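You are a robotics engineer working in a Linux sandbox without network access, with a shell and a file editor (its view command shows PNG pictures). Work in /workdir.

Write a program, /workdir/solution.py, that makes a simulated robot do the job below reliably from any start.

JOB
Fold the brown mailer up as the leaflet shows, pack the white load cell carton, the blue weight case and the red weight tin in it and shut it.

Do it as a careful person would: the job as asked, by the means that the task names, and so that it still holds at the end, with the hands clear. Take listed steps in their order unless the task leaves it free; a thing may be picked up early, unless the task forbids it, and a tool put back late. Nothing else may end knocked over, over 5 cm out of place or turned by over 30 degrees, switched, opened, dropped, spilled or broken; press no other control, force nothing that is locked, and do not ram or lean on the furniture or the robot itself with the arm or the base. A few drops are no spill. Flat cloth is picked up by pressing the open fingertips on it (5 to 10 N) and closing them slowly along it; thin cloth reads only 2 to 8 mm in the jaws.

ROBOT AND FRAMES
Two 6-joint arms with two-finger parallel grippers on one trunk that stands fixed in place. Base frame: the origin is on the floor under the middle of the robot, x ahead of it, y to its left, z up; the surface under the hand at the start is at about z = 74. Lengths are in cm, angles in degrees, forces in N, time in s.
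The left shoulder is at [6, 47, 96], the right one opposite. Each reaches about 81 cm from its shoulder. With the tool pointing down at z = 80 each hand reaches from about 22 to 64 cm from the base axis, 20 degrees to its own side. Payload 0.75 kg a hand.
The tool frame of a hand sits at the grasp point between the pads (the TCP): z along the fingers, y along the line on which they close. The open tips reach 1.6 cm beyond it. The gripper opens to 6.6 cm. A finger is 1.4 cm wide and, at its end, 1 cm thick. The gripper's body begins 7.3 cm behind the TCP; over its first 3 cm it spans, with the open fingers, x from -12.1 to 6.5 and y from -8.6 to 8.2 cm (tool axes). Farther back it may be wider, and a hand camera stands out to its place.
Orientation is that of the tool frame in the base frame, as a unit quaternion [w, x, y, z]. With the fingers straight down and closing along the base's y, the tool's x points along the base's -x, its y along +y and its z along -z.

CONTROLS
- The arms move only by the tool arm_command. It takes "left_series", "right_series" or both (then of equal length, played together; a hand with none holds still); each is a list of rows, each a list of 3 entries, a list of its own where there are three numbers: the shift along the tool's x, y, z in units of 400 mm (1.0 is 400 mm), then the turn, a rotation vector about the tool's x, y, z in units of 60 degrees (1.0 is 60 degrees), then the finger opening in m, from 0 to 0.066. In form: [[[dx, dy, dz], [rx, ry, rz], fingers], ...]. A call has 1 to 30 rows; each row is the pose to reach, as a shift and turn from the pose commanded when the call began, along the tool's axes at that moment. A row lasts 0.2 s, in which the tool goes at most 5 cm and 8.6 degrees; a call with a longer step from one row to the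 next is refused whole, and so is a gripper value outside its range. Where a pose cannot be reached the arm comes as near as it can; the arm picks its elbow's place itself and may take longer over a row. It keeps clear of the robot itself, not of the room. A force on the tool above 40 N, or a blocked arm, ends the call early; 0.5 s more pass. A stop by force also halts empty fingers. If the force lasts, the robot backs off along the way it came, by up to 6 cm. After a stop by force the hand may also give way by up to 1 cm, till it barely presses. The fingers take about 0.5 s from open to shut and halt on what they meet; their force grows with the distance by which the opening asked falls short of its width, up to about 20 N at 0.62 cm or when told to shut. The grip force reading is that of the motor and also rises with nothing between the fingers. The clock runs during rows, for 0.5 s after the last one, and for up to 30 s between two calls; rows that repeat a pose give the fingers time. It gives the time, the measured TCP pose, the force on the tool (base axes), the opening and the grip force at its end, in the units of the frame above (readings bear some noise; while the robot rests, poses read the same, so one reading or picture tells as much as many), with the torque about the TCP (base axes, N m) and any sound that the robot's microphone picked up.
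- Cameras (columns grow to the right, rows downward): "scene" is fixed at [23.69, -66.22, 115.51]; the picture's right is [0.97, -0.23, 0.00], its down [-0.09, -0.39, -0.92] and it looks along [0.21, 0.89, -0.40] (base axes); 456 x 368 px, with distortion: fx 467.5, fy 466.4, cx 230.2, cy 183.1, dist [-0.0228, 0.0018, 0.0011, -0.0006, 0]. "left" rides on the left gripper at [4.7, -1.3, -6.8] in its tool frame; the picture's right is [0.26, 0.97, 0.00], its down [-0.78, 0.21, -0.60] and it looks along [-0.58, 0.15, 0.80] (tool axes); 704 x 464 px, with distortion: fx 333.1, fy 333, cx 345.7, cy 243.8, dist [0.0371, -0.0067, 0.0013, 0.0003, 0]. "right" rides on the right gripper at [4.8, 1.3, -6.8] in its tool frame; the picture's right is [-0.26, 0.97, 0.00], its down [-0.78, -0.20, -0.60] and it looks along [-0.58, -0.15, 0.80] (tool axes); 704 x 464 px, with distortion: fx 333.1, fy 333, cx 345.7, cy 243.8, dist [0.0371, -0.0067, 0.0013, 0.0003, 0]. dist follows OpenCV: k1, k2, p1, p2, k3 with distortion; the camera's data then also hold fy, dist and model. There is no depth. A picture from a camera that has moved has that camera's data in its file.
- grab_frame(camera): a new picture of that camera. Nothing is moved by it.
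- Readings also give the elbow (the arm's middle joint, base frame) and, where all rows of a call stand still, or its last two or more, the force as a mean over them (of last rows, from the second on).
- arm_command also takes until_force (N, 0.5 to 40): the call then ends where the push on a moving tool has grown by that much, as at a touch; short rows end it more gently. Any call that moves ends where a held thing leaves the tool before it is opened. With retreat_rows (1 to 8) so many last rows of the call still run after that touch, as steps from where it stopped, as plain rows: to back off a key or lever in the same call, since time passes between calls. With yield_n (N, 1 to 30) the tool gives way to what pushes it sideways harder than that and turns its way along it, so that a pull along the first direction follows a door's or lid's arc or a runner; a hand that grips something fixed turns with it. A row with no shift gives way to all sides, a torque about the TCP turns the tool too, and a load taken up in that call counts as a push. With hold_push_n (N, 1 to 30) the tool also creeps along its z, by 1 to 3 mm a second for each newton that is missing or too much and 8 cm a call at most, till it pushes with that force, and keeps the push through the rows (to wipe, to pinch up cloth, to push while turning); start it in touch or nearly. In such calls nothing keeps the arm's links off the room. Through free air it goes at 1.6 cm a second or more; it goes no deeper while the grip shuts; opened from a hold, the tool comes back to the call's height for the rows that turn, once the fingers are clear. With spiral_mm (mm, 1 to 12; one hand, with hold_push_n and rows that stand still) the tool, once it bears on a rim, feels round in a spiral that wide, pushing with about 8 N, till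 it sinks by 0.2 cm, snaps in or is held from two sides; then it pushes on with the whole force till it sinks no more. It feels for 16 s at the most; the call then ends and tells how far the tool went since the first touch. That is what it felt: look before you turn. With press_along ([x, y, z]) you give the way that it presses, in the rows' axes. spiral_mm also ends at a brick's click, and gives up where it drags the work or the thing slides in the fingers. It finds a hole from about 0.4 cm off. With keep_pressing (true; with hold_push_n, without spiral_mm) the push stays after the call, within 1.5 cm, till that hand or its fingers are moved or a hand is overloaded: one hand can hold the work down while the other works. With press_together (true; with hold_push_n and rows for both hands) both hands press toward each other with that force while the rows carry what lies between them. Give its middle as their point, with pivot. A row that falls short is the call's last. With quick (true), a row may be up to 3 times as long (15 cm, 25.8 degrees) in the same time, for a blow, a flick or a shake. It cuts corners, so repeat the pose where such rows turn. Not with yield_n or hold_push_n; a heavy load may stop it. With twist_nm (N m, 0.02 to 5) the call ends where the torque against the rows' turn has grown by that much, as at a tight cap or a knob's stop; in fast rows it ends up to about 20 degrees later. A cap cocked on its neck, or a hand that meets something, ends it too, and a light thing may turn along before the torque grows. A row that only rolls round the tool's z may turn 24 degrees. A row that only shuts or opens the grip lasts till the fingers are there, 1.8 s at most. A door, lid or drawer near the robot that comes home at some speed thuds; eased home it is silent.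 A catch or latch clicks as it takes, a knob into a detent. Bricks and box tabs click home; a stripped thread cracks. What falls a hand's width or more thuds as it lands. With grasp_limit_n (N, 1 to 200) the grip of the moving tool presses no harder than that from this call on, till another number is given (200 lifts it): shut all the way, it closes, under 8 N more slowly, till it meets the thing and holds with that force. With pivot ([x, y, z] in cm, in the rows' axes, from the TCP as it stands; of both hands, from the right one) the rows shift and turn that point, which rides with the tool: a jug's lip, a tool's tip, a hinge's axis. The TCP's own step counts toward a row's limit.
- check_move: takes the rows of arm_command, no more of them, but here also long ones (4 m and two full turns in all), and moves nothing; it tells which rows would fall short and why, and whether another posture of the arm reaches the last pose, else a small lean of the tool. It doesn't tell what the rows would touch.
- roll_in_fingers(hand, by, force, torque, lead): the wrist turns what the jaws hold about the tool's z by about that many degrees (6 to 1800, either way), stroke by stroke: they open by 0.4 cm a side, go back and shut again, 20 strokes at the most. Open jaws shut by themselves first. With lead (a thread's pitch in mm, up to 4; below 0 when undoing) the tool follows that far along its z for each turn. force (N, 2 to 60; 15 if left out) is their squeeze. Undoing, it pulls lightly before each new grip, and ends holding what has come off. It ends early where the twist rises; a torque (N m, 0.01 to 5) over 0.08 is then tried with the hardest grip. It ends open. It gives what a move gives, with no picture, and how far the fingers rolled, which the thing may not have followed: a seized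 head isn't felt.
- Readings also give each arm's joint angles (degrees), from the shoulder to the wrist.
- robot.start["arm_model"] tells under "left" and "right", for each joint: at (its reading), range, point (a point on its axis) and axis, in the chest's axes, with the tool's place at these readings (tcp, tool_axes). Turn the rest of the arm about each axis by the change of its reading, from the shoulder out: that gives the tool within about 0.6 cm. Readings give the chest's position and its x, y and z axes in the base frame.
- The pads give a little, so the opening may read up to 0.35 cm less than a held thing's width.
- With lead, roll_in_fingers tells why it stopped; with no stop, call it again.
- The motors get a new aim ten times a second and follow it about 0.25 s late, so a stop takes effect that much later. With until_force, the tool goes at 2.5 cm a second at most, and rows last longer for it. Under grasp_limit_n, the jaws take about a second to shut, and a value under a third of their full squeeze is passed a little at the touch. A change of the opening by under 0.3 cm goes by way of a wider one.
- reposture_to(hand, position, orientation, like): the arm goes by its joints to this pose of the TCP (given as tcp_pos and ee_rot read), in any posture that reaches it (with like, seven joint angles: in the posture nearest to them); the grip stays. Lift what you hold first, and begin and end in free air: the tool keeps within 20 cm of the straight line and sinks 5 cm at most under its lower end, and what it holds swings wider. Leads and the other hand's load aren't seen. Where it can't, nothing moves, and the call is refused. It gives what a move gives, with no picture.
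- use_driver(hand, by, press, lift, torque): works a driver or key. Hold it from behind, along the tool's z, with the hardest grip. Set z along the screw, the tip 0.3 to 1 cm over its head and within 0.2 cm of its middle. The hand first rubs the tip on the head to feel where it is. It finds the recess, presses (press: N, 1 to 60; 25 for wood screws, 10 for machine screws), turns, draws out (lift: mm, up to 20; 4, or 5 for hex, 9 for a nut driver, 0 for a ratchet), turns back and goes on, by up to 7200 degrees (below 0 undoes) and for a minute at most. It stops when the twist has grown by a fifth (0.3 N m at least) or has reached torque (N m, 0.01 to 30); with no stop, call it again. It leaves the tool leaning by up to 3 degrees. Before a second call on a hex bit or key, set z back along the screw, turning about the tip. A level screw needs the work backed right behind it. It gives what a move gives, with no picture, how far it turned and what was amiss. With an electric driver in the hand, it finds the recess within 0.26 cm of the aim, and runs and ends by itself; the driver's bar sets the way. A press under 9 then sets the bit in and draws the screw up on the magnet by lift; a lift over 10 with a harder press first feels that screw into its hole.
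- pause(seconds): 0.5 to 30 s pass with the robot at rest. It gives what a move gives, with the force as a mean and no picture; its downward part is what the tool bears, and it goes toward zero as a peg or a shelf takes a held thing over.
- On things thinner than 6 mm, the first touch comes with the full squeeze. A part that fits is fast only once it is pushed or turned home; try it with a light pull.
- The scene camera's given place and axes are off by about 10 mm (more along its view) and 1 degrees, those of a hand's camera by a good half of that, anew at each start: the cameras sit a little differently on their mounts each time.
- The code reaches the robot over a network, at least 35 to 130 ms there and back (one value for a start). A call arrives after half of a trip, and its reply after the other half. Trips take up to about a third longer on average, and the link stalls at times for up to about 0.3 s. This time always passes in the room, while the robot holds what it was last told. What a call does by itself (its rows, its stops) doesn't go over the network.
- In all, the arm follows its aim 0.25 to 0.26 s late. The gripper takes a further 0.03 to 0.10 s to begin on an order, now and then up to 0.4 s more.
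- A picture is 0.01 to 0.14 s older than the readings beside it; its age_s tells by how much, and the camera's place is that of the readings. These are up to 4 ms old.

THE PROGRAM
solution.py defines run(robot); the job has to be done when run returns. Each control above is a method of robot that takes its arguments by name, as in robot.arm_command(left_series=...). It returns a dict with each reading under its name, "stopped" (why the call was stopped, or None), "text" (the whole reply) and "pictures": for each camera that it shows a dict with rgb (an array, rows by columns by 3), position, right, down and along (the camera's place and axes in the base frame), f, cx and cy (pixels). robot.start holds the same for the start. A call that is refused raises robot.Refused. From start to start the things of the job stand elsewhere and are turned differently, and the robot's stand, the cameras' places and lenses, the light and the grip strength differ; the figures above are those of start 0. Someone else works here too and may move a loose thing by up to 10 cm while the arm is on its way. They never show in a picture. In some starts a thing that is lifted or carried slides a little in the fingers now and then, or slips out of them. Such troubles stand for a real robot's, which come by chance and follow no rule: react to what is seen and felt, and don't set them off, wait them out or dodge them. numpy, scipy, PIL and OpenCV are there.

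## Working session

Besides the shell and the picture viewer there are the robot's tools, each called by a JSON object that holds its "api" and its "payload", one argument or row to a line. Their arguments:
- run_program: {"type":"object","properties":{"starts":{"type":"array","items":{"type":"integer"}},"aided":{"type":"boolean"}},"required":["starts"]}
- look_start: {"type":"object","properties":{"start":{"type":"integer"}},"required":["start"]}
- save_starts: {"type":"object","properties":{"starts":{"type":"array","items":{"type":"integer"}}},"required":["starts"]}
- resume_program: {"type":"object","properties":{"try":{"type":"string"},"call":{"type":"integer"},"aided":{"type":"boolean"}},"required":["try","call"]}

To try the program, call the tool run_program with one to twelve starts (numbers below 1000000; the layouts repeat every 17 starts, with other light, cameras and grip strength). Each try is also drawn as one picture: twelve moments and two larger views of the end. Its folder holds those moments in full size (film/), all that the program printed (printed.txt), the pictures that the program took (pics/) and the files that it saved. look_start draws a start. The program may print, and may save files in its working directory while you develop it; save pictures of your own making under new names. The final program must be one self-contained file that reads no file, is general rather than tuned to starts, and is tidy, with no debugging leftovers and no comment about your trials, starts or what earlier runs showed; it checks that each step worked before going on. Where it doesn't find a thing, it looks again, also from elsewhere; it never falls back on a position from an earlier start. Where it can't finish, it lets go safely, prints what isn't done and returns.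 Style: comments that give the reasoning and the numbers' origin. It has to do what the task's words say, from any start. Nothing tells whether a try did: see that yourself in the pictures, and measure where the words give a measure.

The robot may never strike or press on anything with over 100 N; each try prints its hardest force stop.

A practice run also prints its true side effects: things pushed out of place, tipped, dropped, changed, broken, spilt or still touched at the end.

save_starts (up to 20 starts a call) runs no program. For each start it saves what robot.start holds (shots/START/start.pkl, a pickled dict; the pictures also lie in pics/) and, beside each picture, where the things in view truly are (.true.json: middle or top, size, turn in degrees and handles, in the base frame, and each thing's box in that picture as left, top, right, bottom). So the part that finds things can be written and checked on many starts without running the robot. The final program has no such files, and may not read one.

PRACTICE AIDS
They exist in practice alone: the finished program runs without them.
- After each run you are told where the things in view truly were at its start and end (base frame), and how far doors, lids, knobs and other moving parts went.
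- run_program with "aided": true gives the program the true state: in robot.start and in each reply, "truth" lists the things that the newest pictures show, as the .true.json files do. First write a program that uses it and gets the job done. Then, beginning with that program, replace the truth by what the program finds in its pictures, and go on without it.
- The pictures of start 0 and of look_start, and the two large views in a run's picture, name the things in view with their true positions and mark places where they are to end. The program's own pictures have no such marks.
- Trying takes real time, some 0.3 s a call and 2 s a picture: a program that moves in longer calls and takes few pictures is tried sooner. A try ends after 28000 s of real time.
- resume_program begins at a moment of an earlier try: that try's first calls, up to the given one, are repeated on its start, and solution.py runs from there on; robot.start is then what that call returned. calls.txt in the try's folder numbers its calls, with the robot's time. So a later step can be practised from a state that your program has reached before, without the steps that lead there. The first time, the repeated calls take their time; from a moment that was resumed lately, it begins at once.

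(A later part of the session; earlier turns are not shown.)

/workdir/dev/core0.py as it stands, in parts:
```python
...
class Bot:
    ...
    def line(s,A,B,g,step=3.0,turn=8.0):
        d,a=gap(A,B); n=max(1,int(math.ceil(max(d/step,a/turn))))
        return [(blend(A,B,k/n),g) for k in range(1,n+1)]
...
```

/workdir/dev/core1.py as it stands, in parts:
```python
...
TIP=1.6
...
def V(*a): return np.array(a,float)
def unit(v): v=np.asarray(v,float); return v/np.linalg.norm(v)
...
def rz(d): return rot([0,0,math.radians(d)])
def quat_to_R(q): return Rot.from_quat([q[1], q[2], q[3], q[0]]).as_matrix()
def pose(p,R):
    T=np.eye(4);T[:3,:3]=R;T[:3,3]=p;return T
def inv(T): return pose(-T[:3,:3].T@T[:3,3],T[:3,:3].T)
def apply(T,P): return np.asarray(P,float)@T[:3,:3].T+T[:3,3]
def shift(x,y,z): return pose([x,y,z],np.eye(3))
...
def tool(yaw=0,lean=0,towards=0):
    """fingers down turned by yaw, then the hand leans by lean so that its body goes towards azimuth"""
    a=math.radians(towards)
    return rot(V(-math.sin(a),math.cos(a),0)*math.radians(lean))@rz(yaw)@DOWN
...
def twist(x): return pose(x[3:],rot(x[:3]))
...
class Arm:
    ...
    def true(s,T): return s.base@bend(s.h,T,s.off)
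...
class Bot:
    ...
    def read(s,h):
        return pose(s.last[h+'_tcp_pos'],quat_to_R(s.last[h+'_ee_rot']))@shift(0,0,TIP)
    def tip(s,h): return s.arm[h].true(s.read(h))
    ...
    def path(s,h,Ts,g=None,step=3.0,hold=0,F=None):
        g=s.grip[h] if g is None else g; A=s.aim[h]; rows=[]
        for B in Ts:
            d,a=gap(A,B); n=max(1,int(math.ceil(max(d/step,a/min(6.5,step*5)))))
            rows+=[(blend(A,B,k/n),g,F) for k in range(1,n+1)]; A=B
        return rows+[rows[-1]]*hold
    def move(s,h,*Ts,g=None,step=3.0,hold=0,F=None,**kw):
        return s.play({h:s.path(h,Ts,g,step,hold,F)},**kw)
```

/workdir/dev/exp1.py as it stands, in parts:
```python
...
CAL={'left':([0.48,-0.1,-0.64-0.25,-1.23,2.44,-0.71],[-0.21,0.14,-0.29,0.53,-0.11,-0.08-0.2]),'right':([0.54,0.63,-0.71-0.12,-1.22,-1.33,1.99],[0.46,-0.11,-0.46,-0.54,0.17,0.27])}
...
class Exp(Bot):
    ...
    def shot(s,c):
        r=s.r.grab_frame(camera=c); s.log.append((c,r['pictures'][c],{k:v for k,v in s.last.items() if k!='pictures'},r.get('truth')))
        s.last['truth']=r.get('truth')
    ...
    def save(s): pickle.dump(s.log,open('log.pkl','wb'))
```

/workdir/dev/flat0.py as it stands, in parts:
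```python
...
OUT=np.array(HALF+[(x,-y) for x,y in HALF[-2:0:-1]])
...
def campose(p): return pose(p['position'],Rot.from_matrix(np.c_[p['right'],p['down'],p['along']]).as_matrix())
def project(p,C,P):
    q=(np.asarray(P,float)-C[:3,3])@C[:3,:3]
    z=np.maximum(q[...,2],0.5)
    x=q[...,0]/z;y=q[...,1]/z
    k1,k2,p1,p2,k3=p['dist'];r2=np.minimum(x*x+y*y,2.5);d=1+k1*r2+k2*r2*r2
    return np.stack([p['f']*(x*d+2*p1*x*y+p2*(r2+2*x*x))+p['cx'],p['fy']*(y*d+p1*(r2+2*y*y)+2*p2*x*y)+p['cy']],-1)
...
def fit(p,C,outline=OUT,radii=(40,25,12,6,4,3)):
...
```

```bash
cd /workdir; cat dev/exp1.py; cat dev/flat0.py; sed -n '/^def run/,$p' solution.py
```

```text
import pickle
np.set_printoptions(suppress=True,linewidth=170,precision=2)
CAL={'left':([0.48,-0.1,-0.64-0.25,-1.23,2.44,-0.71],[-0.21,0.14,-0.29,0.53,-0.11,-0.08-0.2]),'right':([0.54,0.63,-0.71-0.12,-1.22,-1.33,1.99],[0.46,-0.11,-0.46,-0.54,0.17,0.27])}
SH={'front wall':'F','back wall':'B','lid':'lid','tuck flap':'tuck'}
class Exp(Bot):
    def __init__(s,robot):
        super().__init__(robot); s.M=np.eye(4); s.tilt=0; s.upd(robot.start); s.log=[]; s.M0=s.M.copy()
        for h in HANDS:
            dq,bb=CAL[h]; s.arm[h].off=V(*dq); s.arm[h].base=shift(35,0,74)@twist(np.r_[np.radians(bb[:3]),bb[3:]])@shift(-35,0,-74); s.aim[h]=s.tip(h)
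    def upd(s,r):
        for t in r.get('truth',[]):
            if t['name']=='brown mailer': s.M=pose([*t['centre'][:2],74],rz(t['yaw']+90)); s.tilt=t['tilt']
    def at(s,h): return inv(s.M0)@s.tip(h)
    def angles(s):
        a={}
        for t in s.last.get('truth',[]):
            if 'now' in t and abs(t['now'])>0.5:
                n=t['name'][13:]; a[SH.get(n,''.join(w[0] for w in n.split()))]=round(t['now'])
        return a
    def say(s,label,h):
        r=s.last; s.upd(r); D=inv(s.M0)@s.M
        print(f"{r['time_s']:5.0f} {label:8s}",h[0],s.at(h)[:3,3],'err',s.M0[:3,:3].T@(s.tip(h)-s.aim[h])[:3,3],'F',np.round(r[h+'_force']).astype(int),'M',D[:2,3].round(1),round(math.degrees(math.atan2(D[1,0],D[0,0]))),s.tilt,' '.join(f'{k}={v}' for k,v in s.angles().items()))
    def shot(s,c):
        r=s.r.grab_frame(camera=c); s.log.append((c,r['pictures'][c],{k:v for k,v in s.last.items() if k!='pictures'},r.get('truth')))
        s.last['truth']=r.get('truth')
    def W(s,h,p,R):
        T=s.M0@pose(p,R); X=s.arm[h].motor(T)
        if margin(h,X)<0: print('   margin',h,p,chain(h,X)[0],chain(h,X)[3])
        return T
    def go(s,h,p,R,**kw): return s.move(h,s.W(h,p,R),**kw)
    def settle(s,h,tol=0.12):
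        for _ in range(3):
            if gap(s.tip(h),s.aim[h])[0]<tol: break
            s.move(h,s.aim[h],hold=1)
    def save(s): pickle.dump(s.log,open('log.pkl','wb'))
from core0 import *
from scipy.ndimage import map_coordinates
HALF=[(-10.3,0),(-10.45,0.52),(-10.85,0.92),(-11.35,1.05),(-11.35,8.5),(-11.15,8.5),(-10.95,11.05),(-9.55,13.65),(-6.3,13.65),(-5.9,13.2),(-5.78,13.2),(-5.78,14.6),(-5.35,14.6),(-5.05,20.78),(-4,20.78),(-3.9,21.1),(-2.1,21.1),(-2,20.78),(2,20.78),(2.1,21.1),(3.9,21.1),(4,20.78),(5.05,20.78),(5.35,14.6),(5.78,14.6),(5.78,13.2),(5.9,13.2),(6.3,13.65),(9.6,13.65),(11.05,11.05),(11.2,8.5),(11.75,8.4),(12.05,9.2),(12.7,10.1),(14.2,11.3),(16.25,12.55),(20.0,12.55),(21.75,7.7),(22.35,7.7),(22.35,7.25),(25.3,7.25),(26.2,7.07),(26.93,6.58),(27.42,5.85),(27.6,4.95),(27.6,0)]
OUT=np.array(HALF+[(x,-y) for x,y in HALF[-2:0:-1]])
def samples(poly,sp=0.4,inward=False):
    P=[];N=[];I=[]
    area=np.sum(poly[:,0]*np.roll(poly[:,1],-1)-poly[:,1]*np.roll(poly[:,0],-1))
    for i,(a,b) in enumerate(zip(poly,np.roll(poly,-1,0))):
        L=np.linalg.norm(b-a)
        if L<0.8: continue
        n=int((L-0.4)/sp)+1; d=(b-a)/L
        for k in range(n):
            P.append(a+d*(0.2+(L-0.4)*(k+.5)/n)); N.append(V(d[1],-d[0])*np.sign(area)*(-1 if inward else 1)); I.append(i)
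    return np.array(P),np.array(N),np.array(I)
SL=[np.array([(sx*1.8,sy*7.9),(sx*4.15,sy*7.9),(sx*4.15,sy*8.35),(sx*1.8,sy*8.35)]) for sx in(1,-1) for sy in(1,-1)]
def campose(p): return pose(p['position'],Rot.from_matrix(np.c_[p['right'],p['down'],p['along']]).as_matrix())
def project(p,C,P):
    q=(np.asarray(P,float)-C[:3,3])@C[:3,:3]
    z=np.maximum(q[...,2],0.5)
    x=q[...,0]/z;y=q[...,1]/z
    k1,k2,p1,p2,k3=p['dist'];r2=np.minimum(x*x+y*y,2.5);d=1+k1*r2+k2*r2*r2
    return np.stack([p['f']*(x*d+2*p1*x*y+p2*(r2+2*x*x))+p['cx'],p['fy']*(y*d+p1*(r2+2*y*y)+2*p2*x*y)+p['cy']],-1)
def feat(p):
    im=cv2.GaussianBlur(p['rgb'].astype(np.float32),(0,0),0.7)
    br=(im[...,0]-im[...,1]); dark=im.max(-1)<72
    return br,cv2.dilate(dark.astype(np.uint8),np.ones((3,3))).astype(np.float32),im
def twist(x): return pose(x[3:],rot(x[:3]))
def fit(p,C,outline=OUT,radii=(40,25,12,6,4,3)):
    br,dark,im=feat(p); P,N,I=samples(outline); H,W=br.shape
    P=np.c_[P,np.zeros(len(P))];N=np.c_[N,np.zeros(len(N))]
    C0=C.copy()
    for R in radii:
      for _ in range(2):
        facing=((C[:3,3]-P)*N).sum(1)>0
        Q=P.copy();Q[:,2]=np.where(facing,0.02,0.28)
        uv=project(p,C,Q); t=project(p,C,Q+0.05*np.c_[-N[:,1],N[:,0],N[:,2]])-uv
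        n=np.c_[t[:,1],-t[:,0]];n/=np.linalg.norm(n,axis=1)[:,None]+1e-9
        n*=np.sign(((project(p,C,Q+0.05*N)-uv)*n).sum(1))[:,None]
        s=np.arange(-R-3,R+3.01,0.5); G=uv[:,None]+n[:,None]*s[None,:,None]
        prof=map_coordinates(br,[G[...,1],G[...,0]],order=1,mode='constant',cval=np.nan)
        dk=map_coordinates(dark,[G[...,1],G[...,0]],order=1,mode='constant',cval=1)
        g=prof[:,:-12]+prof[:,2:-10]+prof[:,4:-8]-prof[:,8:-4]-prof[:,10:-2]-prof[:,12:]
        ok=(prof[:,:-12]>8)&(prof[:,12:]<-3)&(dk[:,12:]<.5)&(dk[:,:-12]<.5)
        g=np.where(ok,np.nan_to_num(g),0)
        k=np.argmax(g*(1-0.3*np.abs(s[6:-6])/R),1); good=g[np.arange(len(k)),k]>50
        dp=np.maximum(np.nan_to_num(prof[:,:-1]-prof[:,1:]),0)**2; sm=(s[1:]+s[:-1])/2
        off=s[6:-6][k]
        for _ in range(2):
            ww=dp*(np.abs(sm[None]-off[:,None])<2.6); off=(ww*sm).sum(1)/(ww.sum(1)+1e-9)
        J=np.stack([((project(p,C@twist(np.eye(6)[j]*1e-4),Q)-uv)*n).sum(1)/1e-4 for j in range(6)],1)
        w=good*1.0; x0=np.r_[rotvec(C0[:3,:3].T@C[:3,:3]),(C[:3,3]-C0[:3,3])@C[:3,:3]]
        Pi=np.diag(1/np.array([.08]*3+[2.]*3)**2)*max(1,R/2)**2
        for it in range(5):
            x=np.linalg.solve(J.T@(J*w[:,None])+Pi,J.T@(w*off)-Pi@x0)
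            r=off-J@x; w=good/(1+(r/max(0.7,R/6))**2)
        C=C@twist(x)
    cov=np.linalg.inv(J.T@(J*w[:,None])*0.1+Pi)
    return C,dict(n=int(good.sum()),rms=np.sqrt((w*r*r).sum()/max(1,w.sum())),r=r,good=good,I=I,uv=uv,cov=cov,scale=np.linalg.norm(Q-C[:3,3],axis=1)/333,facing=facing)
def run(robot):
    b=Exp(robot); b.shot('left')
    def corner(y,z,l):
        R=tool(0,l,90); return b.W('left',V(8,y,z)+R@V(0,0.55,0),R)
    def back(T,w=2):
        b.move('left',T,step=1)
        b.last=robot.pause(seconds=w); b.say('free','left')
    for hold in (5,10,15,30,60):
        b.move('left',corner(8.7,3.5,20),corner(6.7,3,20),corner(5.5,2,0),step=1,learn=False); b.say('150','left')
        for k in range(0,hold,30): b.last=robot.pause(seconds=min(30,hold-k))
        b.move('left',corner(7,3.5,10),step=1)
        back(corner(13,3.5,20))
    for k in range(3):
        b.last=robot.pause(seconds=30); b.say('rest','left')
    b.move('left',corner(8.7,3.5,20),corner(6.7,3,20),corner(5.5,2,0),corner(5,0.9,0),step=1,learn=False); b.say('170','left')
    b.last=robot.pause(seconds=15)
    b.move('left',corner(7,3.5,10),step=1)
    back(corner(13,3.5,20))
```

View /workdir/start0/pics/000_scene.png

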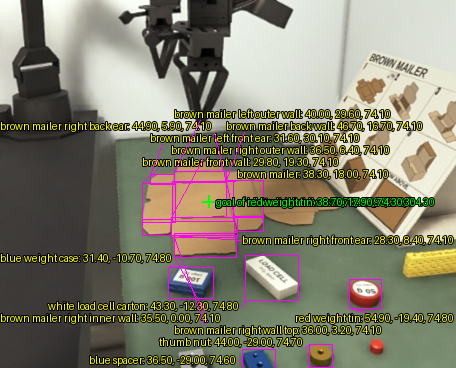

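```bash
cd /workdir; ls runs/011_start4 runs/011_start4/film runs/011_start4/pics; ls pics; cat shots/4/pics/000_scene.true.json | head -c 3500
```

```text
runs/011_start4:
calls.txt
film
film.png
pics
printed.txt
solution.py

runs/011_start4/film:
00_0s.png
01_13s.png
02_38s.png
03_54s.png
04_84s.png
05_115s.png
06_134s.png
07_169s.png
08_209s.png
09_279s.png
10_377s.png
11_402s.png

runs/011_start4/pics:
043_left.json
043_left.png
a.png
m.png
{"time_s": 0.0, "things": [{"name": "brown mailer", "centre": [34.8, 8.3, 74.1], "size": [17.6, 11.3, 0.3], "yaw": -77.0, "tilt": 0, "foot_top_z": [74.0, 74.3], "box": [137, 258, 242, 300]}, {"name": "white load cell carton", "centre": [52.6, -9.3, 74.8], "size": [8.8, 3.4, 1.7], "yaw": 161.0, "tilt": 0, "foot_top_z": [74.0, 75.7], "box": [299, 284, 359, 303]}, {"name": "brown mailer inside", "top": [35.2, 8.4, 74.3], "size": [13.2, 8.6], "yaw": -77.0}, {"name": "blue weight case", "centre": [61.7, -8.8, 74.8], "size": [5.6, 4.4, 1.7], "yaw": 97.0, "tilt": 0, "foot_top_z": [74.0, 75.7], "box": [351, 273, 395, 297]}, {"name": "red weight tin", "centre": [54.4, -17.0, 74.8], "size": [4.4, 4.4, 1.7], "yaw": -71.0, "tilt": 0, "foot_top_z": [74.0, 75.7], "box": [353, 299, 385, 322]}, {"name": "brown mailer left back ear", "centre": [40.5, 20.9, 74.1], "handles": [[39.6, 22.7, 74.1]], "moves": "turns", "axis": [0.97, 0.23, 0.0], "pivot": [41.2, 18.5, 74.1], "now": 0.0, "shut_open": [90.0, 0.0], "box": [180, 248, 213, 258]}, {"name": "brown mailer left outer wall", "centre": [32.1, 19.8, 74.1], "moves": "turns", "axis": [0.97, 0.23, 0.0], "pivot": [32.8, 16.9, 74.1], "now": -0.0, "shut_open": [90.0, 0.0], "box": [124, 250, 190, 268]}, {"name": "brown mailer left wall top", "centre": [31.4, 22.9, 74.1], "moves": "turns", "axis": [0.97, 0.23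, 0.0], "pivot": [31.4, 22.6, 74.1], "now": 0.0, "shut_open": [90.0, 0.0], "box": [125, 249, 174, 260]}, {"name": "brown mailer back wall", "centre": [43.1, 10.3, 74.1], "moves": "turns", "axis": [0.23, -0.97, 0.0], "pivot": [40.3, 9.6, 74.1], "now": -0.0, "shut_open": [90.0, 0.0], "box": [192, 253, 268, 284]}, {"name": "brown mailer left inner wall", "centre": [30.6, 26.0, 74.1], "handles": [[30.2, 28.0, 74.1]], "moves": "turns", "axis": [0.97, 0.23, 0.0], "pivot": [31.3, 23.2, 74.1], "now": 0.0, "shut_open": [90.0, 0.0], "box": [115, 244, 172, 259]}, {"name": "brown mailer left lid wing", "centre": [49.1, 21.8, 74.1], "handles": [[49.8, 24.0, 74.1]], "moves": "turns", "axis": [0.97, 0.23, 0.0], "pivot": [49.4, 19.6, 74.1], "now": 0.0, "shut_open": [90.0, 0.0], "box": [216, 241, 256, 253]}, {"name": "blue spacer", "centre": [36.5, -29.0, 74.6], "size": [4.6, 2.6, 1.2], "yaw": -86.0, "tilt": 0, "foot_top_z": [74.0, 75.2], "box": [282, 363, 312, 372]}, {"name": "brown mailer left front ear", "centre": [24.1, 17.1, 74.1], "handles": [[24.0, 19.1, 74.1]], "moves": "turns", "axis": [0.97, 0.23, 0.0], "pivot": [24.4, 14.6, 74.1], "now": -0.0, "shut_open": [90.0, 0.0], "box": [105, 262, 137, 275]}, {"name": "thumb nut", "centre": [44.0, -29.0, 74.7], "size": [2.6, 2.6, 1.4], "yaw": 0.0, "tilt": 0, "foot_top_z": [74.0, 75.4], "box": [348, 354, 371, 372]}, {"name": "brown mailer lid", "centre": [51.3, 12.2, 74.1], "moves": "turns", "axis": [0.23, -0.97, 0.0], "pivot": [45.9, 10.9, 74.1], "now": -0.0, "shut_open": [90.0, 0.0], "box": [218, 244, 310, 276]}, {"name": "brown mailer right inner wall", "centre": [38.9, -9.4, 74.1], "handles": [[39.4, -11.4, 74.1]], "moves": "turns", "axis": [-0.97, -0.23, 0.0], "pivot": [38.3, -6.6, 74.1], "now": 0.0, "shut_open": [90.0, 0.0], "box":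 [208, 296, 288, 328]}]}
```

View /workdir/runs/011_start4/film/06_134s.png

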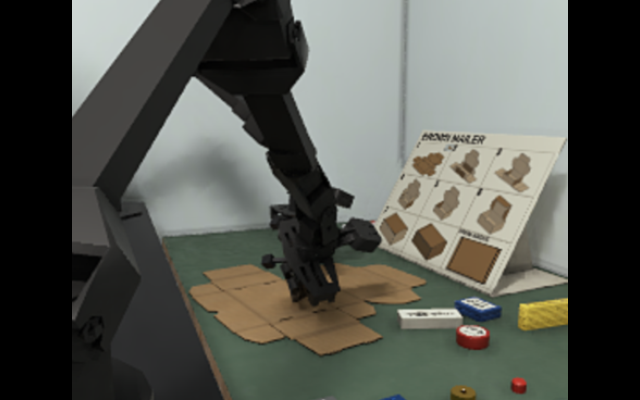

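```bash
cd /workdir; ls -la pics shots/4 shots/4/pics; python -c "
from PIL import Image
import glob
for f in glob.glob('runs/011_start4/film/00*')+glob.glob('runs/011_start4/film.png')+glob.glob('pics/*')[:20]: print(f,Image.open(f).size if f.endswith('png') else '')"; cat runs/010_start4/solution.py | sed -n '/^def run/,$p'; cat runs/009_start4/solution.py | sed -n '/^def run/,$p'
```

```text
pics:
total 3392
drwxr-xr-x 2 agent agent    4096 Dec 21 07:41 .
drwxr-xr-x 7 agent agent    4096 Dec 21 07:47 ..
-rw-r--r-- 1 agent agent 1968922 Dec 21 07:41 a.png
-rw-r--r-- 1 agent agent 1491679 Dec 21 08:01 m.png

shots/4:
total 2424
drwxr-xr-x  3 agent agent    4096 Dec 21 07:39 .
drwxr-xr-x 19 agent agent    4096 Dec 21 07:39 ..
drwxr-xr-x  2 agent agent    4096 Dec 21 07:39 pics
-rw-r--r--  1 agent agent 2468346 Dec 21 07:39 start.pkl

shots/4/pics:
total 1024
drwxr-xr-x 2 agent agent   4096 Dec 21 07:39 .
drwxr-xr-x 3 agent agent   4096 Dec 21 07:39 ..
-rw-r--r-- 1 agent agent    273 Jan  1  1970 000_left.json
-rw-r--r-- 1 agent agent 385802 Jan  1  1970 000_left.png
-rw-r--r-- 1 agent agent   3074 Jan  1  1970 000_left.true.json
-rw-r--r-- 1 agent agent    276 Jan  1  1970 000_right.json
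-rw-r--r-- 1 agent agent 396968 Jan  1  1970 000_right.png
-rw-r--r-- 1 agent agent   2998 Jan  1  1970 000_right.true.json
-rw-r--r-- 1 agent agent    275 Jan  1  1970 000_scene.json
-rw-r--r-- 1 agent agent 228392 Jan  1  1970 000_scene.png
-rw-r--r-- 1 agent agent   3178 Jan  1  1970 000_scene.true.json
runs/011_start4/film/00_0s.png (640, 400)
runs/011_start4/film.png (1280, 1000)
pics/a.png (1760, 1160)
pics/m.png (1408, 928)
def run(robot):
    b=Exp(robot)
    b.go('left',[8,16,12],tool(0),g=0)
    Rr=tool(-13,35,-110)
    b.go('right',[2,-3,6],Rr,g=0)
    b.go('right',[2,-3,1.5],Rr,hold=1)
    b.go('right',[2,-3,0.7],Rr,step=0.3,hold=2,F=V(0,0,-10),learn=False); b.say('press','right')
    Rl=tool(0)
    b.go('left',[8,15.6,4],Rl); b.shot('left')
    b.go('left',[8,15.6,0.7],Rl,hold=1)
    def corner(y,z,l):
        R=tool(0,l,90); return b.W('left',V(8,y,z)+R@V(0,0.55,0),R)
    b.move('left',corner(15,0.03,0),corner(13.25,0.03,0),step=0.3,learn=False); b.say('in','left')
    def arc(a0,a1,r0,r1,l0,l1):
        Ts=[]
        for s in np.linspace(0,1,6)[1:]:
            a=math.radians(a0+(a1-a0)*s); r=r0+(r1-r0)*s
            Ts.append(corner(8.5+r*math.cos(a),r*math.sin(a),l0+(l1-l0)*s))
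        b.move('left',*Ts,step=0.6,learn=False); b.say('arc %d'%a1,'left')
    def back(T):
        b.move('left',T,step=1); b.say('free','left')
        b.last=robot.pause(seconds=10); b.say('wait','left')
    arc(0,15,4.75,4.75,0,0); arc(15,30,4.75,4.7,0,10); arc(30,45,4.7,4.5,10,20); arc(45,60,4.5,4,20,20)
    back(corner(15.5,2,20)); b.shot('left')
    b.move('left',corner(15.5,1,30),corner(12,1.5,30),corner(8.7,3.5,20),step=0.6,learn=False); b.say('90','left')
    back(corner(14.5,2,20))
    b.move('left',corner(11,2.5,20),corner(8.7,3.5,20),corner(6.7,3,20),step=0.6,learn=False); b.say('120','left')
    back(corner(14.5,3,20))
    b.move('left',corner(8.7,3.5,20),corner(6.7,3,20),step=0.6,learn=False); b.say('120','left')
    b.last=robot.pause(seconds=15)
    back(corner(14.5,3,20))
    b.move('left',corner(8.7,3.5,20),corner(6.7,3,20),corner(5.5,2,0),step=0.6,learn=False); b.say('150','left')
    b.move('left',corner(7,3.5,10),step=1)
    back(corner(14.5,3.5,20))
    b.shot('scene'); b.shot('left')
    b.save()
def run(robot):
    b=Exp(robot)
    b.go('left',[0,22,12],tool(0),g=0)
    Rr=tool(-13,35,-110)
    b.go('right',[0,-4,6],Rr,g=0)
    b.go('right',[0,-4,1.5],Rr,hold=1)
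    b.go('right',[0,-4,0.7],Rr,step=0.3,hold=2,F=V(0,0,-12),learn=False); b.say('press','right')
    Rl=tool(0)
    b.go('left',[0,22.8,4],Rl); b.shot('scene')
    b.go('left',[0,22.8,0.7],Rl,hold=1)
    b.move('left',b.W('left',[0,22.8,0.03],Rl),b.W('left',[0,20.8,0.03],Rl),step=0.3,learn=False); b.say('in','left')
    def arc(a0,a1,r0,r1,l0,l1):
        Ts=[]
        for s in np.linspace(0,1,8)[1:]:
            a=math.radians(a0+(a1-a0)*s); r=r0+(r1-r0)*s
            Ts.append(b.W('left',[0,8.8+r*math.cos(a),r*math.sin(a)],tool(0,l0+(l1-l0)*s,90)))
        b.move('left',*Ts,step=0.8,learn=False); b.say('arc %d'%a1,'left')
    def back(p,l):
        b.go('left',p,tool(0,l,90),step=1); b.say('free','left')
        for t in (1,5,20):
            b.last=robot.pause(seconds=t); b.say('wait','left')
    arc(0,20,12,11.9,0,0); arc(20,40,11.9,11.4,0,20)
    back([0,24,7.5],20); b.shot('scene')
    b.go('left',[0,24,1],tool(0,40,90))
    b.go('left',[0,20,1],tool(0,40,90),step=0.5,learn=False); b.say('under','left')
    b.go('left',[0,17,1],tool(0,40,90),step=0.5,learn=False); b.say('under','left')
    b.go('left',[0,15,1.5],tool(0,40,90),step=0.5,learn=False); b.say('under','left')
    b.go('left',[0,13,2.5],tool(0,40,90),step=0.5,learn=False); b.say('under','left')
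    b.go('left',[0,11,3.5],tool(0,40,90),step=0.5,learn=False); b.say('under','left')
    b.go('left',[0,9.5,4],tool(0,40,90),step=0.5,learn=False); b.say('under','left'); b.shot('scene')
    back([0,21,4],40); b.shot('scene')
    b.go('left',[0,9.5,4],tool(0,40,90),step=1,learn=False); b.say('under','left')
    b.go('left',[0,7.5,4],tool(0,40,90),step=0.5,learn=False); b.say('under','left'); b.shot('scene')
    back([0,21,4],40); b.shot('scene')
    b.save()
```

```bash
cd /workdir; cat dev/t2.py | head -70; cat dev/core1.py dev/exp1.py > solution.py; cat >> solution.py <<'EOF'
def run(robot):
    b=Exp(robot)
    b.move('right',pose([37,-16,90],tool(90,54,-90)),g=6.6)
    for g in (0,6.6):
        ys=range(-120,61,30) if g==0 else (60,0,-90)
        for y in ys:
            b.move('left',pose([36,10,92],tool(y)),g=g,hold=3); b.shot('right')
    b.save()
EOF
```

```text
import sys,pickle; sys.path.insert(0,'dev')
from flat0 import *
from scipy.optimize import least_squares
np.set_printoptions(suppress=True,linewidth=170,precision=2)
F=pickle.load(open('dev/fit4.pkl','rb'))
def grav(h,T):
    q,P,A,_=chain(h,T); z=T[:3,2]
    ms=[(0.8,(P[1]+P[2])/2,2),(0.75,(P[2]+P[3])/2,3),(0.85,P[4]+z*9.5-T[:3,0]*1.5,6)]
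    tau=np.zeros(6)
    for m,c,upto in ms:
        for j in range(upto): tau[j]+=np.cross((c-P[j])/100,V(0,0,-9.81*m))@A[j]
    return tau
def true(h,T,dq):
    q,P,A,_=chain(h,T); D=np.eye(4)
    for j in range(6):
        R=rot(A[j]*np.radians(dq[j])); D=D@pose(P[j]-R@P[j],R)
    return D@T
for h in HANDS:
    D=[f for f in F if f[0]==h and f[6]>60]
    taus=np.array([grav(h,f[1]) for f in D])
    qs=np.array([chain(h,f[1])[0] for f in D]); dirs=np.sign(np.r_[qs[:1]*0,np.diff(qs,axis=0)])
    for name,use in [('off',0),('off+grav',1),('off+grav+sign',2),('+dir',3),('+base',4)]:
        def res(x,show=False):
            out=[];e=[]
            for (c,T,Tt,C0,Cw,cov,n,rms),tau,dr in zip(D,taus,dirs):
                dq=x[:6]+(x[12:18]*tau if use>0 else 0)+(x[18:24]*np.tanh(tau/0.15) if use>1 else 0)+(x[24:30]*dr if use==3 else 0)
                B=twist(np.r_[np.radians(x[30:33]),x[33:36]]) if use==4 else np.eye(4)
                C=shift(35,0,74)@B@shift(-35,0,-74)@true(h,T,dq)@inv(T)@C0@twist(np.r_[np.radians(x[6:9]),x[9:12]])
                E=inv(Cw)@C; d=np.r_[rotvec(E[:3,:3]),E[:3,3]]
                cv=cov*4+np.diag([0.002]*3+[0.05]*3)**2
                out.append(np.linalg.cholesky(np.linalg.inv(cv)).T@d)
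                tip=inv(C0)@T[:,3]; e.append(np.r_[(C@tip-Cw@tip)[:3],np.degrees(Cw[:3,:3]@d[:3])])
            if show: return np.array(e)
            return np.r_[np.concatenate(out),x/np.r_[[3]*6,[1]*3,[.6]*3,[1.5]*6,[1]*6,[1]*6,[1]*6]]
        s=least_squares(res,np.zeros(36),loss='soft_l1')
        e=res(s.x,True)
        print(h,name,'cost %.0f'%s.cost,'rms',np.sqrt((e**2).mean(0)),'\n   off',s.x[:6],'cam',s.x[6:12],'\n   comp',s.x[12:18],'sgn',s.x[18:24],'dir/base',s.x[24:30] if use==3 else s.x[30:])
```

{"api": "run_program", "payload": {
  "starts": [4],
  "aided": true
}}

```text
start 4: the program ran to its end; ended at 33 s after 21 calls; force stops 0; side effects: none; picture: runs/012_start4/film.png
truly, at the start (base frame, cm): brown mailer middle [34.8, 8.3, 74.1], turned -77.0 degrees; white load cell carton middle [52.6, -9.3, 74.8], turned 161.0 degrees; brown mailer inside top [35.2, 8.4, 74.3], turned -77.0 degrees; blue weight case middle [61.7, -8.8, 74.8], turned 97.0 degrees; red weight tin middle [54.4, -17.0, 74.8], turned -71.0 degrees; brown mailer left back ear middle [40.5, 20.9, 74.1], turned to 0.0 degrees (shut 90.0, open 0.0); brown mailer left outer wall middle [32.1, 19.8, 74.1], turned to -0.0 degrees (shut 90.0, open 0.0); brown mailer left wall top middle [31.4, 22.9, 74.1], turned to 0.0 degrees (shut 90.0, open 0.0); brown mailer back wall middle [43.1, 10.3, 74.1], turned to -0.0 degrees (shut 90.0, open 0.0); brown mailer left inner wall middle [30.6, 26.0, 74.1], turned to 0.0 degrees (shut 90.0, open 0.0); brown mailer left lid wing middle [49.1, 21.8, 74.1], turned to 0.0 degrees (shut 90.0, open 0.0); blue spacer middle [36.5, -29.0, 74.6], turned -86.0 degrees; brown mailer left front ear middle [24.1,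 17.1, 74.1], turned to -0.0 degrees (shut 90.0, open 0.0); thumb nut middle [44.0, -29.0, 74.7], turned 0.0 degrees; brown mailer lid middle [51.3, 12.2, 74.1], turned to -0.0 degrees (shut 90.0, open 0.0); brown mailer right inner wall middle [38.9, -9.4, 74.1], turned to 0.0 degrees (shut 90.0, open 0.0)
truly, at the end (base frame, cm): brown mailer middle [34.8, 8.3, 74.1], turned -77.0 degrees; white load cell carton middle [52.6, -9.3, 74.8], turned 161.0 degrees; brown mailer inside top [35.2, 8.4, 74.3], turned -77.0 degrees; blue weight case middle [61.7, -8.8, 74.8], turned 97.0 degrees; red weight tin middle [54.4, -17.0, 74.8], turned -71.0 degrees; brown mailer right inner wall middle [38.9, -9.4, 74.1], turned to 0.0 degrees (shut 90.0, open 0.0); blue spacer middle [36.5, -29.0, 74.6], turned -86.0 degrees; brown mailer right wall top middle [38.2, -6.3, 74.1], turned to 0.0 degrees (shut 90.0, open 0.0); brown mailer back wall middle [43.1, 10.3, 74.1], turned to -0.0 degrees (shut 90.0, open 0.0); thumb nut middle [44.0, -29.0, 74.7], turned 0.0 degrees; brown mailer front wall middle [26.5, 6.4, 74.1], turned to 0.0 degrees (shut 90.0, open 0.0); brown mailer left outer wall middle [32.1, 19.8, 74.1], turned to -0.0 degrees (shut 90.0, open 0.0); brown mailer right outer wall middle [37.5, -3.1, 74.1], turned to -0.0 degrees (shut 90.0, open 0.0); brown mailer left back ear middle [40.5, 20.9, 74.1], turned to 0.0 degrees (shut 90.0, open 0.0); brown mailer right front ear middle [29.1, -4.3, 74.1], turned to -0.0 degrees (shut 90.0, open 0.0); brown mailer left wall top middle [31.4, 22.9, 74.1], turned to 0.0 degrees (shut 90.0, open 0.0)
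truly, parts that move: brown mailer left back ear turns from 90 (shut) to 0 (open) degrees: 0 at the start, 0 to 0 on the way, 0 at the end; brown mailer left outer wall turns from 90 (shut) to 0 (open) degrees: -0 at the start, -0 to -0 on the way, -0 at the end; brown mailer left wall top turns from 90 (shut) to 0 (open) degrees: 0 at the start, 0 to 0 on the way, 0 at the end; brown mailer back wall turns from 90 (shut) to 0 (open) degrees: -0 at the start, -0 to -0 on the way, -0 at the end; brown mailer left inner wall turns from 90 (shut) to 0 (open) degrees: 0 at the start, 0 to 0 on the way, 0 at the end; brown mailer left lid wing turns from 90 (shut) to 0 (open) degrees: 0 at the start, 0 to 0 on the way, 0 at the end; brown mailer left front ear turns from 90 (shut) to 0 (open) degrees: -0 at the start, -0 to -0 on the way, -0 at the end; brown mailer lid turns from 90 (shut) to 0 (open) degrees: -0 at the start, -0 to -0 on the way, -0 at the end
```

```bash
cd /workdir; cat > dev/mont.py <<'EOF'
import sys,glob,cv2,numpy as np
def mont(ims,cols,scale=1.0,out='pics/m.png'):
    ims=[cv2.resize(i,None,fx=scale,fy=scale,interpolation=cv2.INTER_AREA if scale<1 else cv2.INTER_CUBIC) for i in ims]
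    H=max(i.shape[0] for i in ims);W=max(i.shape[1] for i in ims)
    rows=(len(ims)+cols-1)//cols; M=np.zeros((H*rows,W*cols,3),np.uint8)
    for k,i in enumerate(ims): M[k//cols*H:k//cols*H+i.shape[0],k%cols*W:k%cols*W+i.shape[1]]=i
    cv2.imwrite(out,M)
if __name__=='__main__':
    cols=int(sys.argv[1]);sc=float(sys.argv[2]); fs=sys.argv[3:]
    ims=[]
    for f in fs:
        i=cv2.imread(f); cv2.putText(i,f.split('/')[-1][:-4],(3,14),0,0.5,(0,255,255),1); ims.append(i)
    mont(ims,cols,sc)
EOF
python dev/mont.py 3 0.6 $(ls runs/012_start4/pics/*right.png | sed -n '1p;2p;3p;5p;8p;9p')
```

```text
(no output)
```

View /workdir/pics/m.png

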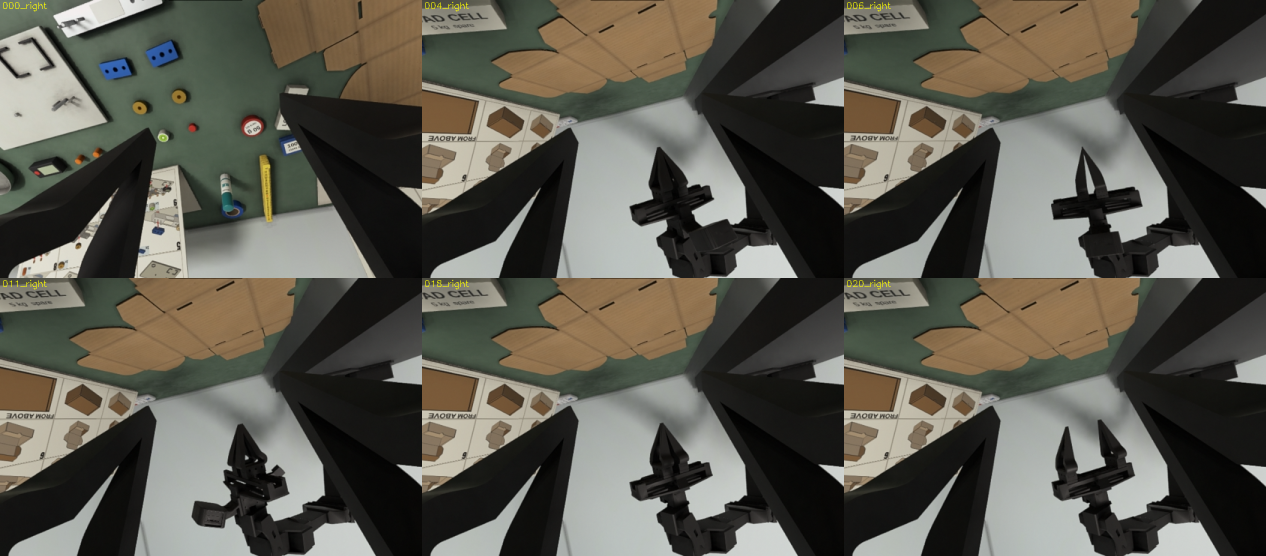

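```bash
cd /workdir; cat > dev/carve.py <<'EOF'
import sys,pickle; sys.path.insert(0,'dev')
exec(open('dev/core1.py').read()); exec(open('dev/exp1.py').read())
from flat0 import project,campose,fit
from mont import mont
L=pickle.load(open('runs/012_start4/log.pkl','rb'))
M=pose([34.8,8.3,74],rz(13))
def tru(h,r):
    a=Arm(h); dq,bb=CAL[h]; a.off=V(*dq); a.base=shift(35,0,74)@twist(np.r_[np.radians(bb[:3]),bb[3:]])@shift(-35,0,-74)
    return a.true(pose(r[h+'_tcp_pos'],quat_to_R(r[h+'_ee_rot']))@shift(0,0,TIP))
p=L[0][1]; C=campose(p); C,info=fit(p,inv(M)@C); C=M@C; print(info['n'],info['rms'])
ims=[]
for k in (1,4,8,9):
    c,p,r,_=L[k]; T=tru('left',r)
    # plane through tool axis facing camera
    v=inv(T)@C[:,3]; d=unit([v[0],v[1],0]); e=V(-d[1],d[0],0); print(k,v,e)
    e=V(0,np.sign(e[1]),0) if abs(e[1])>abs(e[0]) else V(np.sign(e[0]),0,0)
    a,b=np.meshgrid(np.arange(-14,14,0.05),np.arange(-23,2,0.05))
    P=a[...,None]*np.abs(e)+b[...,None]*V(0,0,1)
    uv=project(p,C,apply(T,P)).astype(np.float32)
    im=cv2.remap(p['rgb'][...,::-1].copy(),uv[...,0],uv[...,1],cv2.INTER_CUBIC); im=(255*(im/255.)**0.55).astype(np.uint8)
    for x in range(-14,15,2): cv2.line(im,(int((x+14)*20),0),(int((x+14)*20),500),(0,200,255) if x else (0,0,255),1); cv2.putText(im,str(x),(int((x+14)*20),495),0,.4,(255,0,0))
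    for z in range(-22,3,2): cv2.line(im,(0,int((z+23)*20)),(560,int((z+23)*20)),(0,200,255) if z else (0,0,255),1); cv2.putText(im,str(z),(0,int((z+23)*20)),0,.4,(255,0,0))
    ims.append(im)
mont(ims,2)
EOF
python dev/carve.py
```

```text
189 0.22860796730293667
1 [-36.15  -0.16   1.1    1.  ] [ 0. -1.  0.]
4 [  0.19 -36.1    1.09   1.  ] [1.   0.01 0.  ]
8 [  0.03 -36.2    0.83   1.  ] [1. 0. 0.]
9 [-36.19  -0.15   1.12   1.  ] [ 0. -1.  0.]
```

View /workdir/pics/m.png

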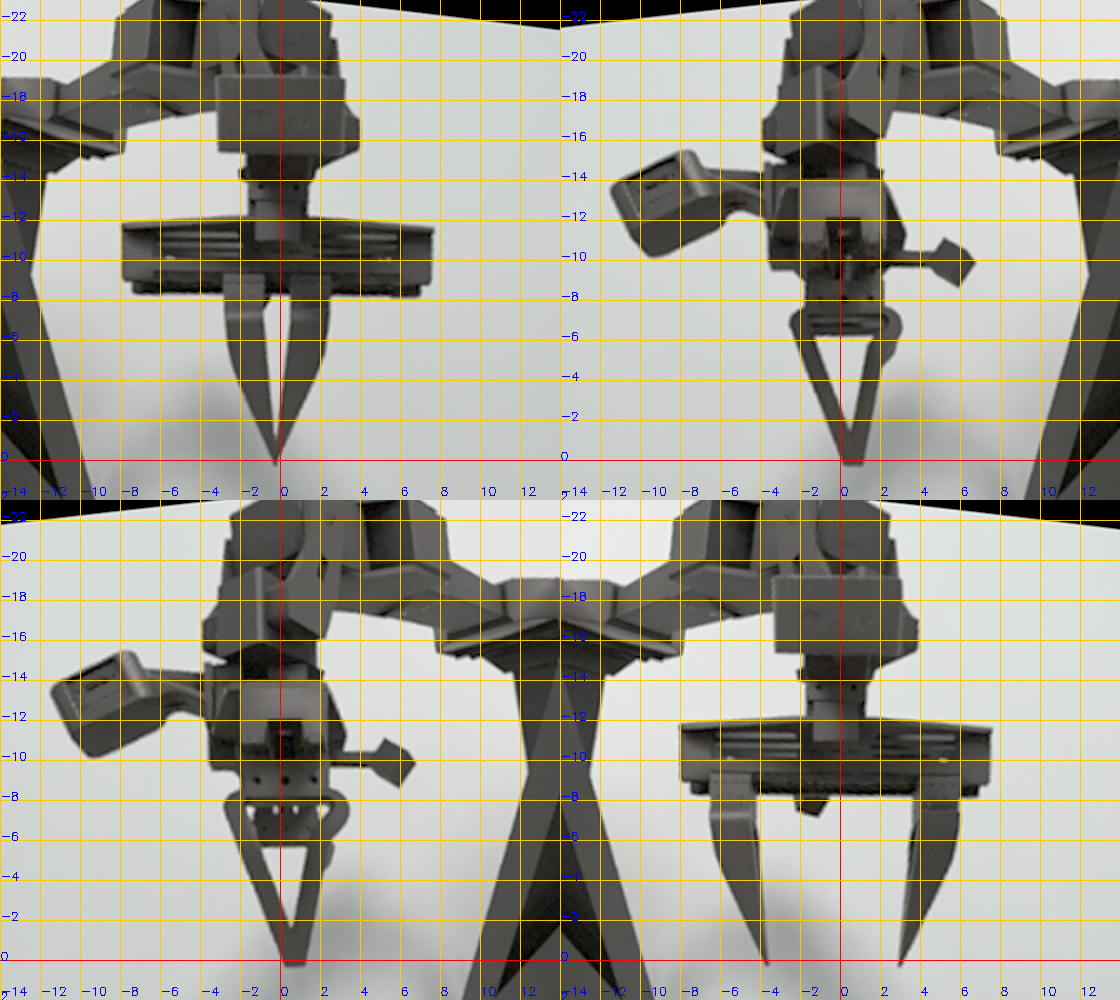

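```bash
cd /workdir
cat > dev/lay.py <<'EOF'
import sys,json,glob; sys.path.insert(0,'dev')
from flat0 import *
from mont import mont
ims=[]
ALL={}
for s in range(17):
    th={}
    for f in glob.glob(f'shots/{s}/pics/*.true.json'):
        for t in json.load(open(f))['things']: th[t['name']]=t
    ALL[s]=th
    im=np.full((330,500,3),255,np.uint8)
    px=lambda P:np.int32(np.c_[250-5*np.array(P)[:,1],400-5*np.array(P)[:,0]])
    for x in range(20,80,10): cv2.polylines(im,[px([(x,-50),(x,50)])],0,(220,220,220))
    for y in range(-50,51,10): cv2.polylines(im,[px([(15,y),(80,y)])],0,(220,220,220) if y else (150,150,150))
    for sy in (47,-47): cv2.circle(im,tuple(px([(6,sy)])[0]),int(59.8*5),(200,200,0))
    line=''
    for n,t in th.items():
        if n=='brown mailer':
            M=pose(t['centre'],rz(t['yaw']+90)); cv2.polylines(im,[px(apply(M,np.c_[OUT,0*OUT[:,0]]))],1,(40,90,160),2)
        elif 'size' in t and 'centre' in t and 'mailer' not in n:
            a,b=t['size'][:2]; M=pose(t['centre'],rz(t.get('yaw',0)))
            col={'white load cell carton':(0,0,0),'blue weight case':(255,0,0),'red weight tin':(0,0,255)}.get(n,(130,130,130))
            cv2.polylines(im,[px(apply(M,[(a/2*i,b/2*j,0) for i,j in((1,1),(1,-1),(-1,-1),(-1,1))]))],1,col,2 if col!=(130,130,130) else 1)
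    cv2.putText(im,str(s),(5,25),0,.8,(0,0,0),2); ims.append(im)
mont(ims,4,0.7)
names={}
for s,th in ALL.items():
    for n,t in th.items():
        if 'mailer' not in n and 'centre' in t and 'weight' not in n and 'carton' not in n: names.setdefault(n,[]).append((*t['centre'],*t['size'],t.get('yaw',0)))
for n,v in names.items(): v=np.array(v); print(n,len(v),v.min(0),v.max(0))
EOF
python dev/lay.py
```

```text
blue spacer 13 [ 36.5 -37.5  74.6   4.6   2.6   1.2 -95. ] [ 41.5 -19.   74.6   4.6   2.6   1.2 -86. ]
thumb nut 11 [ 44.  -37.   74.7   2.6   2.6   1.4   0. ] [ 49.  -19.   74.7   2.6   2.6   1.4   0. ]
bar load cell 7 [ 29.  -33.5  76.5  15.2   2.8   5.1 -90. ] [ 34.  -23.5  76.5  15.2   2.8   5.1 -90. ]
overload stop 3 [ 51.5 -29.   74.6   1.6   1.6   1.2 -90. ] [ 56.5 -19.   74.6   1.6   1.6   1.2 -90. ]
pan carrier 1 [ 37.5 -74.5  74.8  11.   11.    1.6 -85. ] [ 37.5 -74.5  74.8  11.   11.    1.6 -85. ]
balance base 1 [ 41.5 -52.   76.8  25.   17.    5.6 -90. ] [ 41.5 -52.   76.8  25.   17.    5.6 -90. ]
round pan 1 [ 54.  -75.5  75.3  13.2  12.9   2.6   0. ] [ 54.  -75.5  75.3  13.2  12.9   2.6   0. ]
```

View /workdir/pics/m.png

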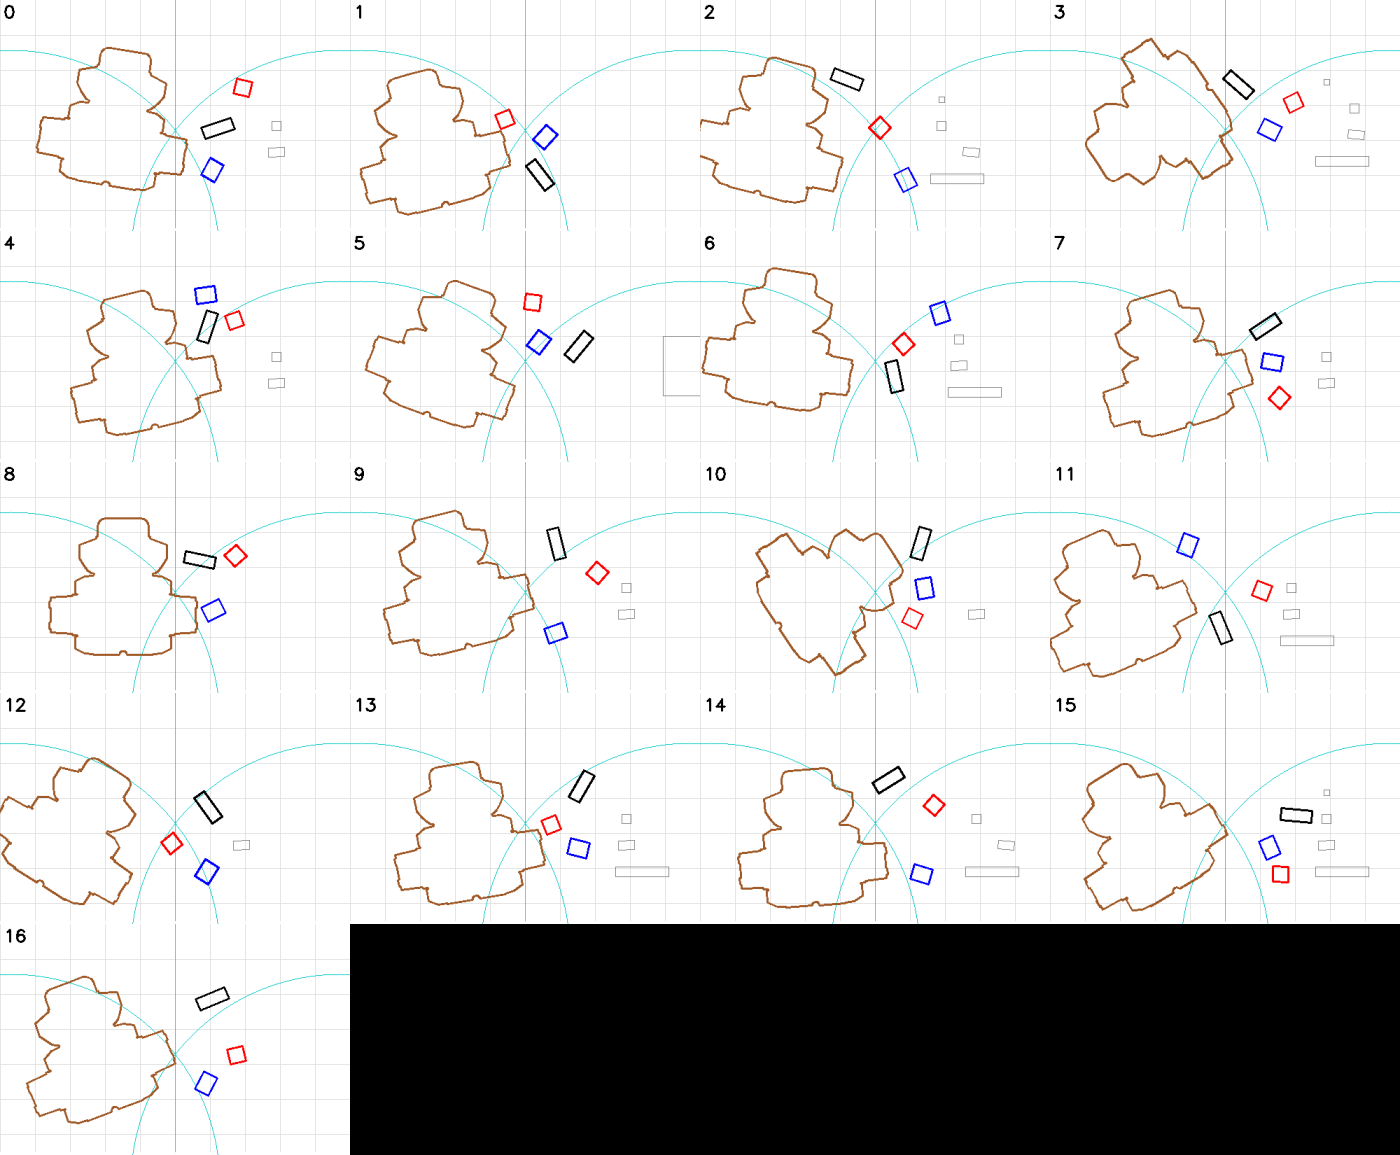

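```bash
cd /workdir; cat > dev/top.py <<'EOF'
import sys,pickle; sys.path.insert(0,'dev')
from flat0 import *
from mont import mont
ims=[]
for s in map(int,sys.argv[1:]):
    st=pickle.load(open(f'shots/{s}/start.pkl','rb'))
    X,Y=np.meshgrid(np.arange(85,15,-.2),np.arange(65,-55,-.2),indexing='ij'); P=np.stack([X,Y,74+0*X],-1)
    out=np.zeros(X.shape+(3,),np.uint8); best=np.full(X.shape,1e9)
    for c in ('scene','left','right'):
        p=st['pictures'][c]; C=campose(p); uv=project(p,C,P).astype(np.float32)
        im=cv2.remap(p['rgb'][...,::-1].copy(),uv[...,0],uv[...,1],cv2.INTER_LINEAR)
        d=np.linalg.norm(P-C[:3,3],axis=-1)+(100 if c=='scene' else 0)+500*(im.max(-1)<50)+np.where((P-C[:3,3])@C[:3,2]<5,1e9,0)
        m=d<best; out[m]=im[m]; best[m]=d[m]
    for x in range(20,85,10): cv2.line(out,(0,int((85-x)*5)),(600,int((85-x)*5)),(0,255,255) if x==60 else (90,130,130)); cv2.putText(out,str(x),(0,int((85-x)*5)),0,.4,(0,255,255))
    for y in range(-50,61,10): cv2.line(out,(int((65-y)*5),0),(int((65-y)*5),350),(0,255,255) if y==0 else (90,130,130))
    cv2.putText(out,str(s),(30,25),0,.8,(0,0,255),2); ims.append(out)
mont(ims,3,0.85)
EOF
python dev/top.py 0 1 2 3 5 6 8 10 11 12 13 16
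```

```text
(no output)
```

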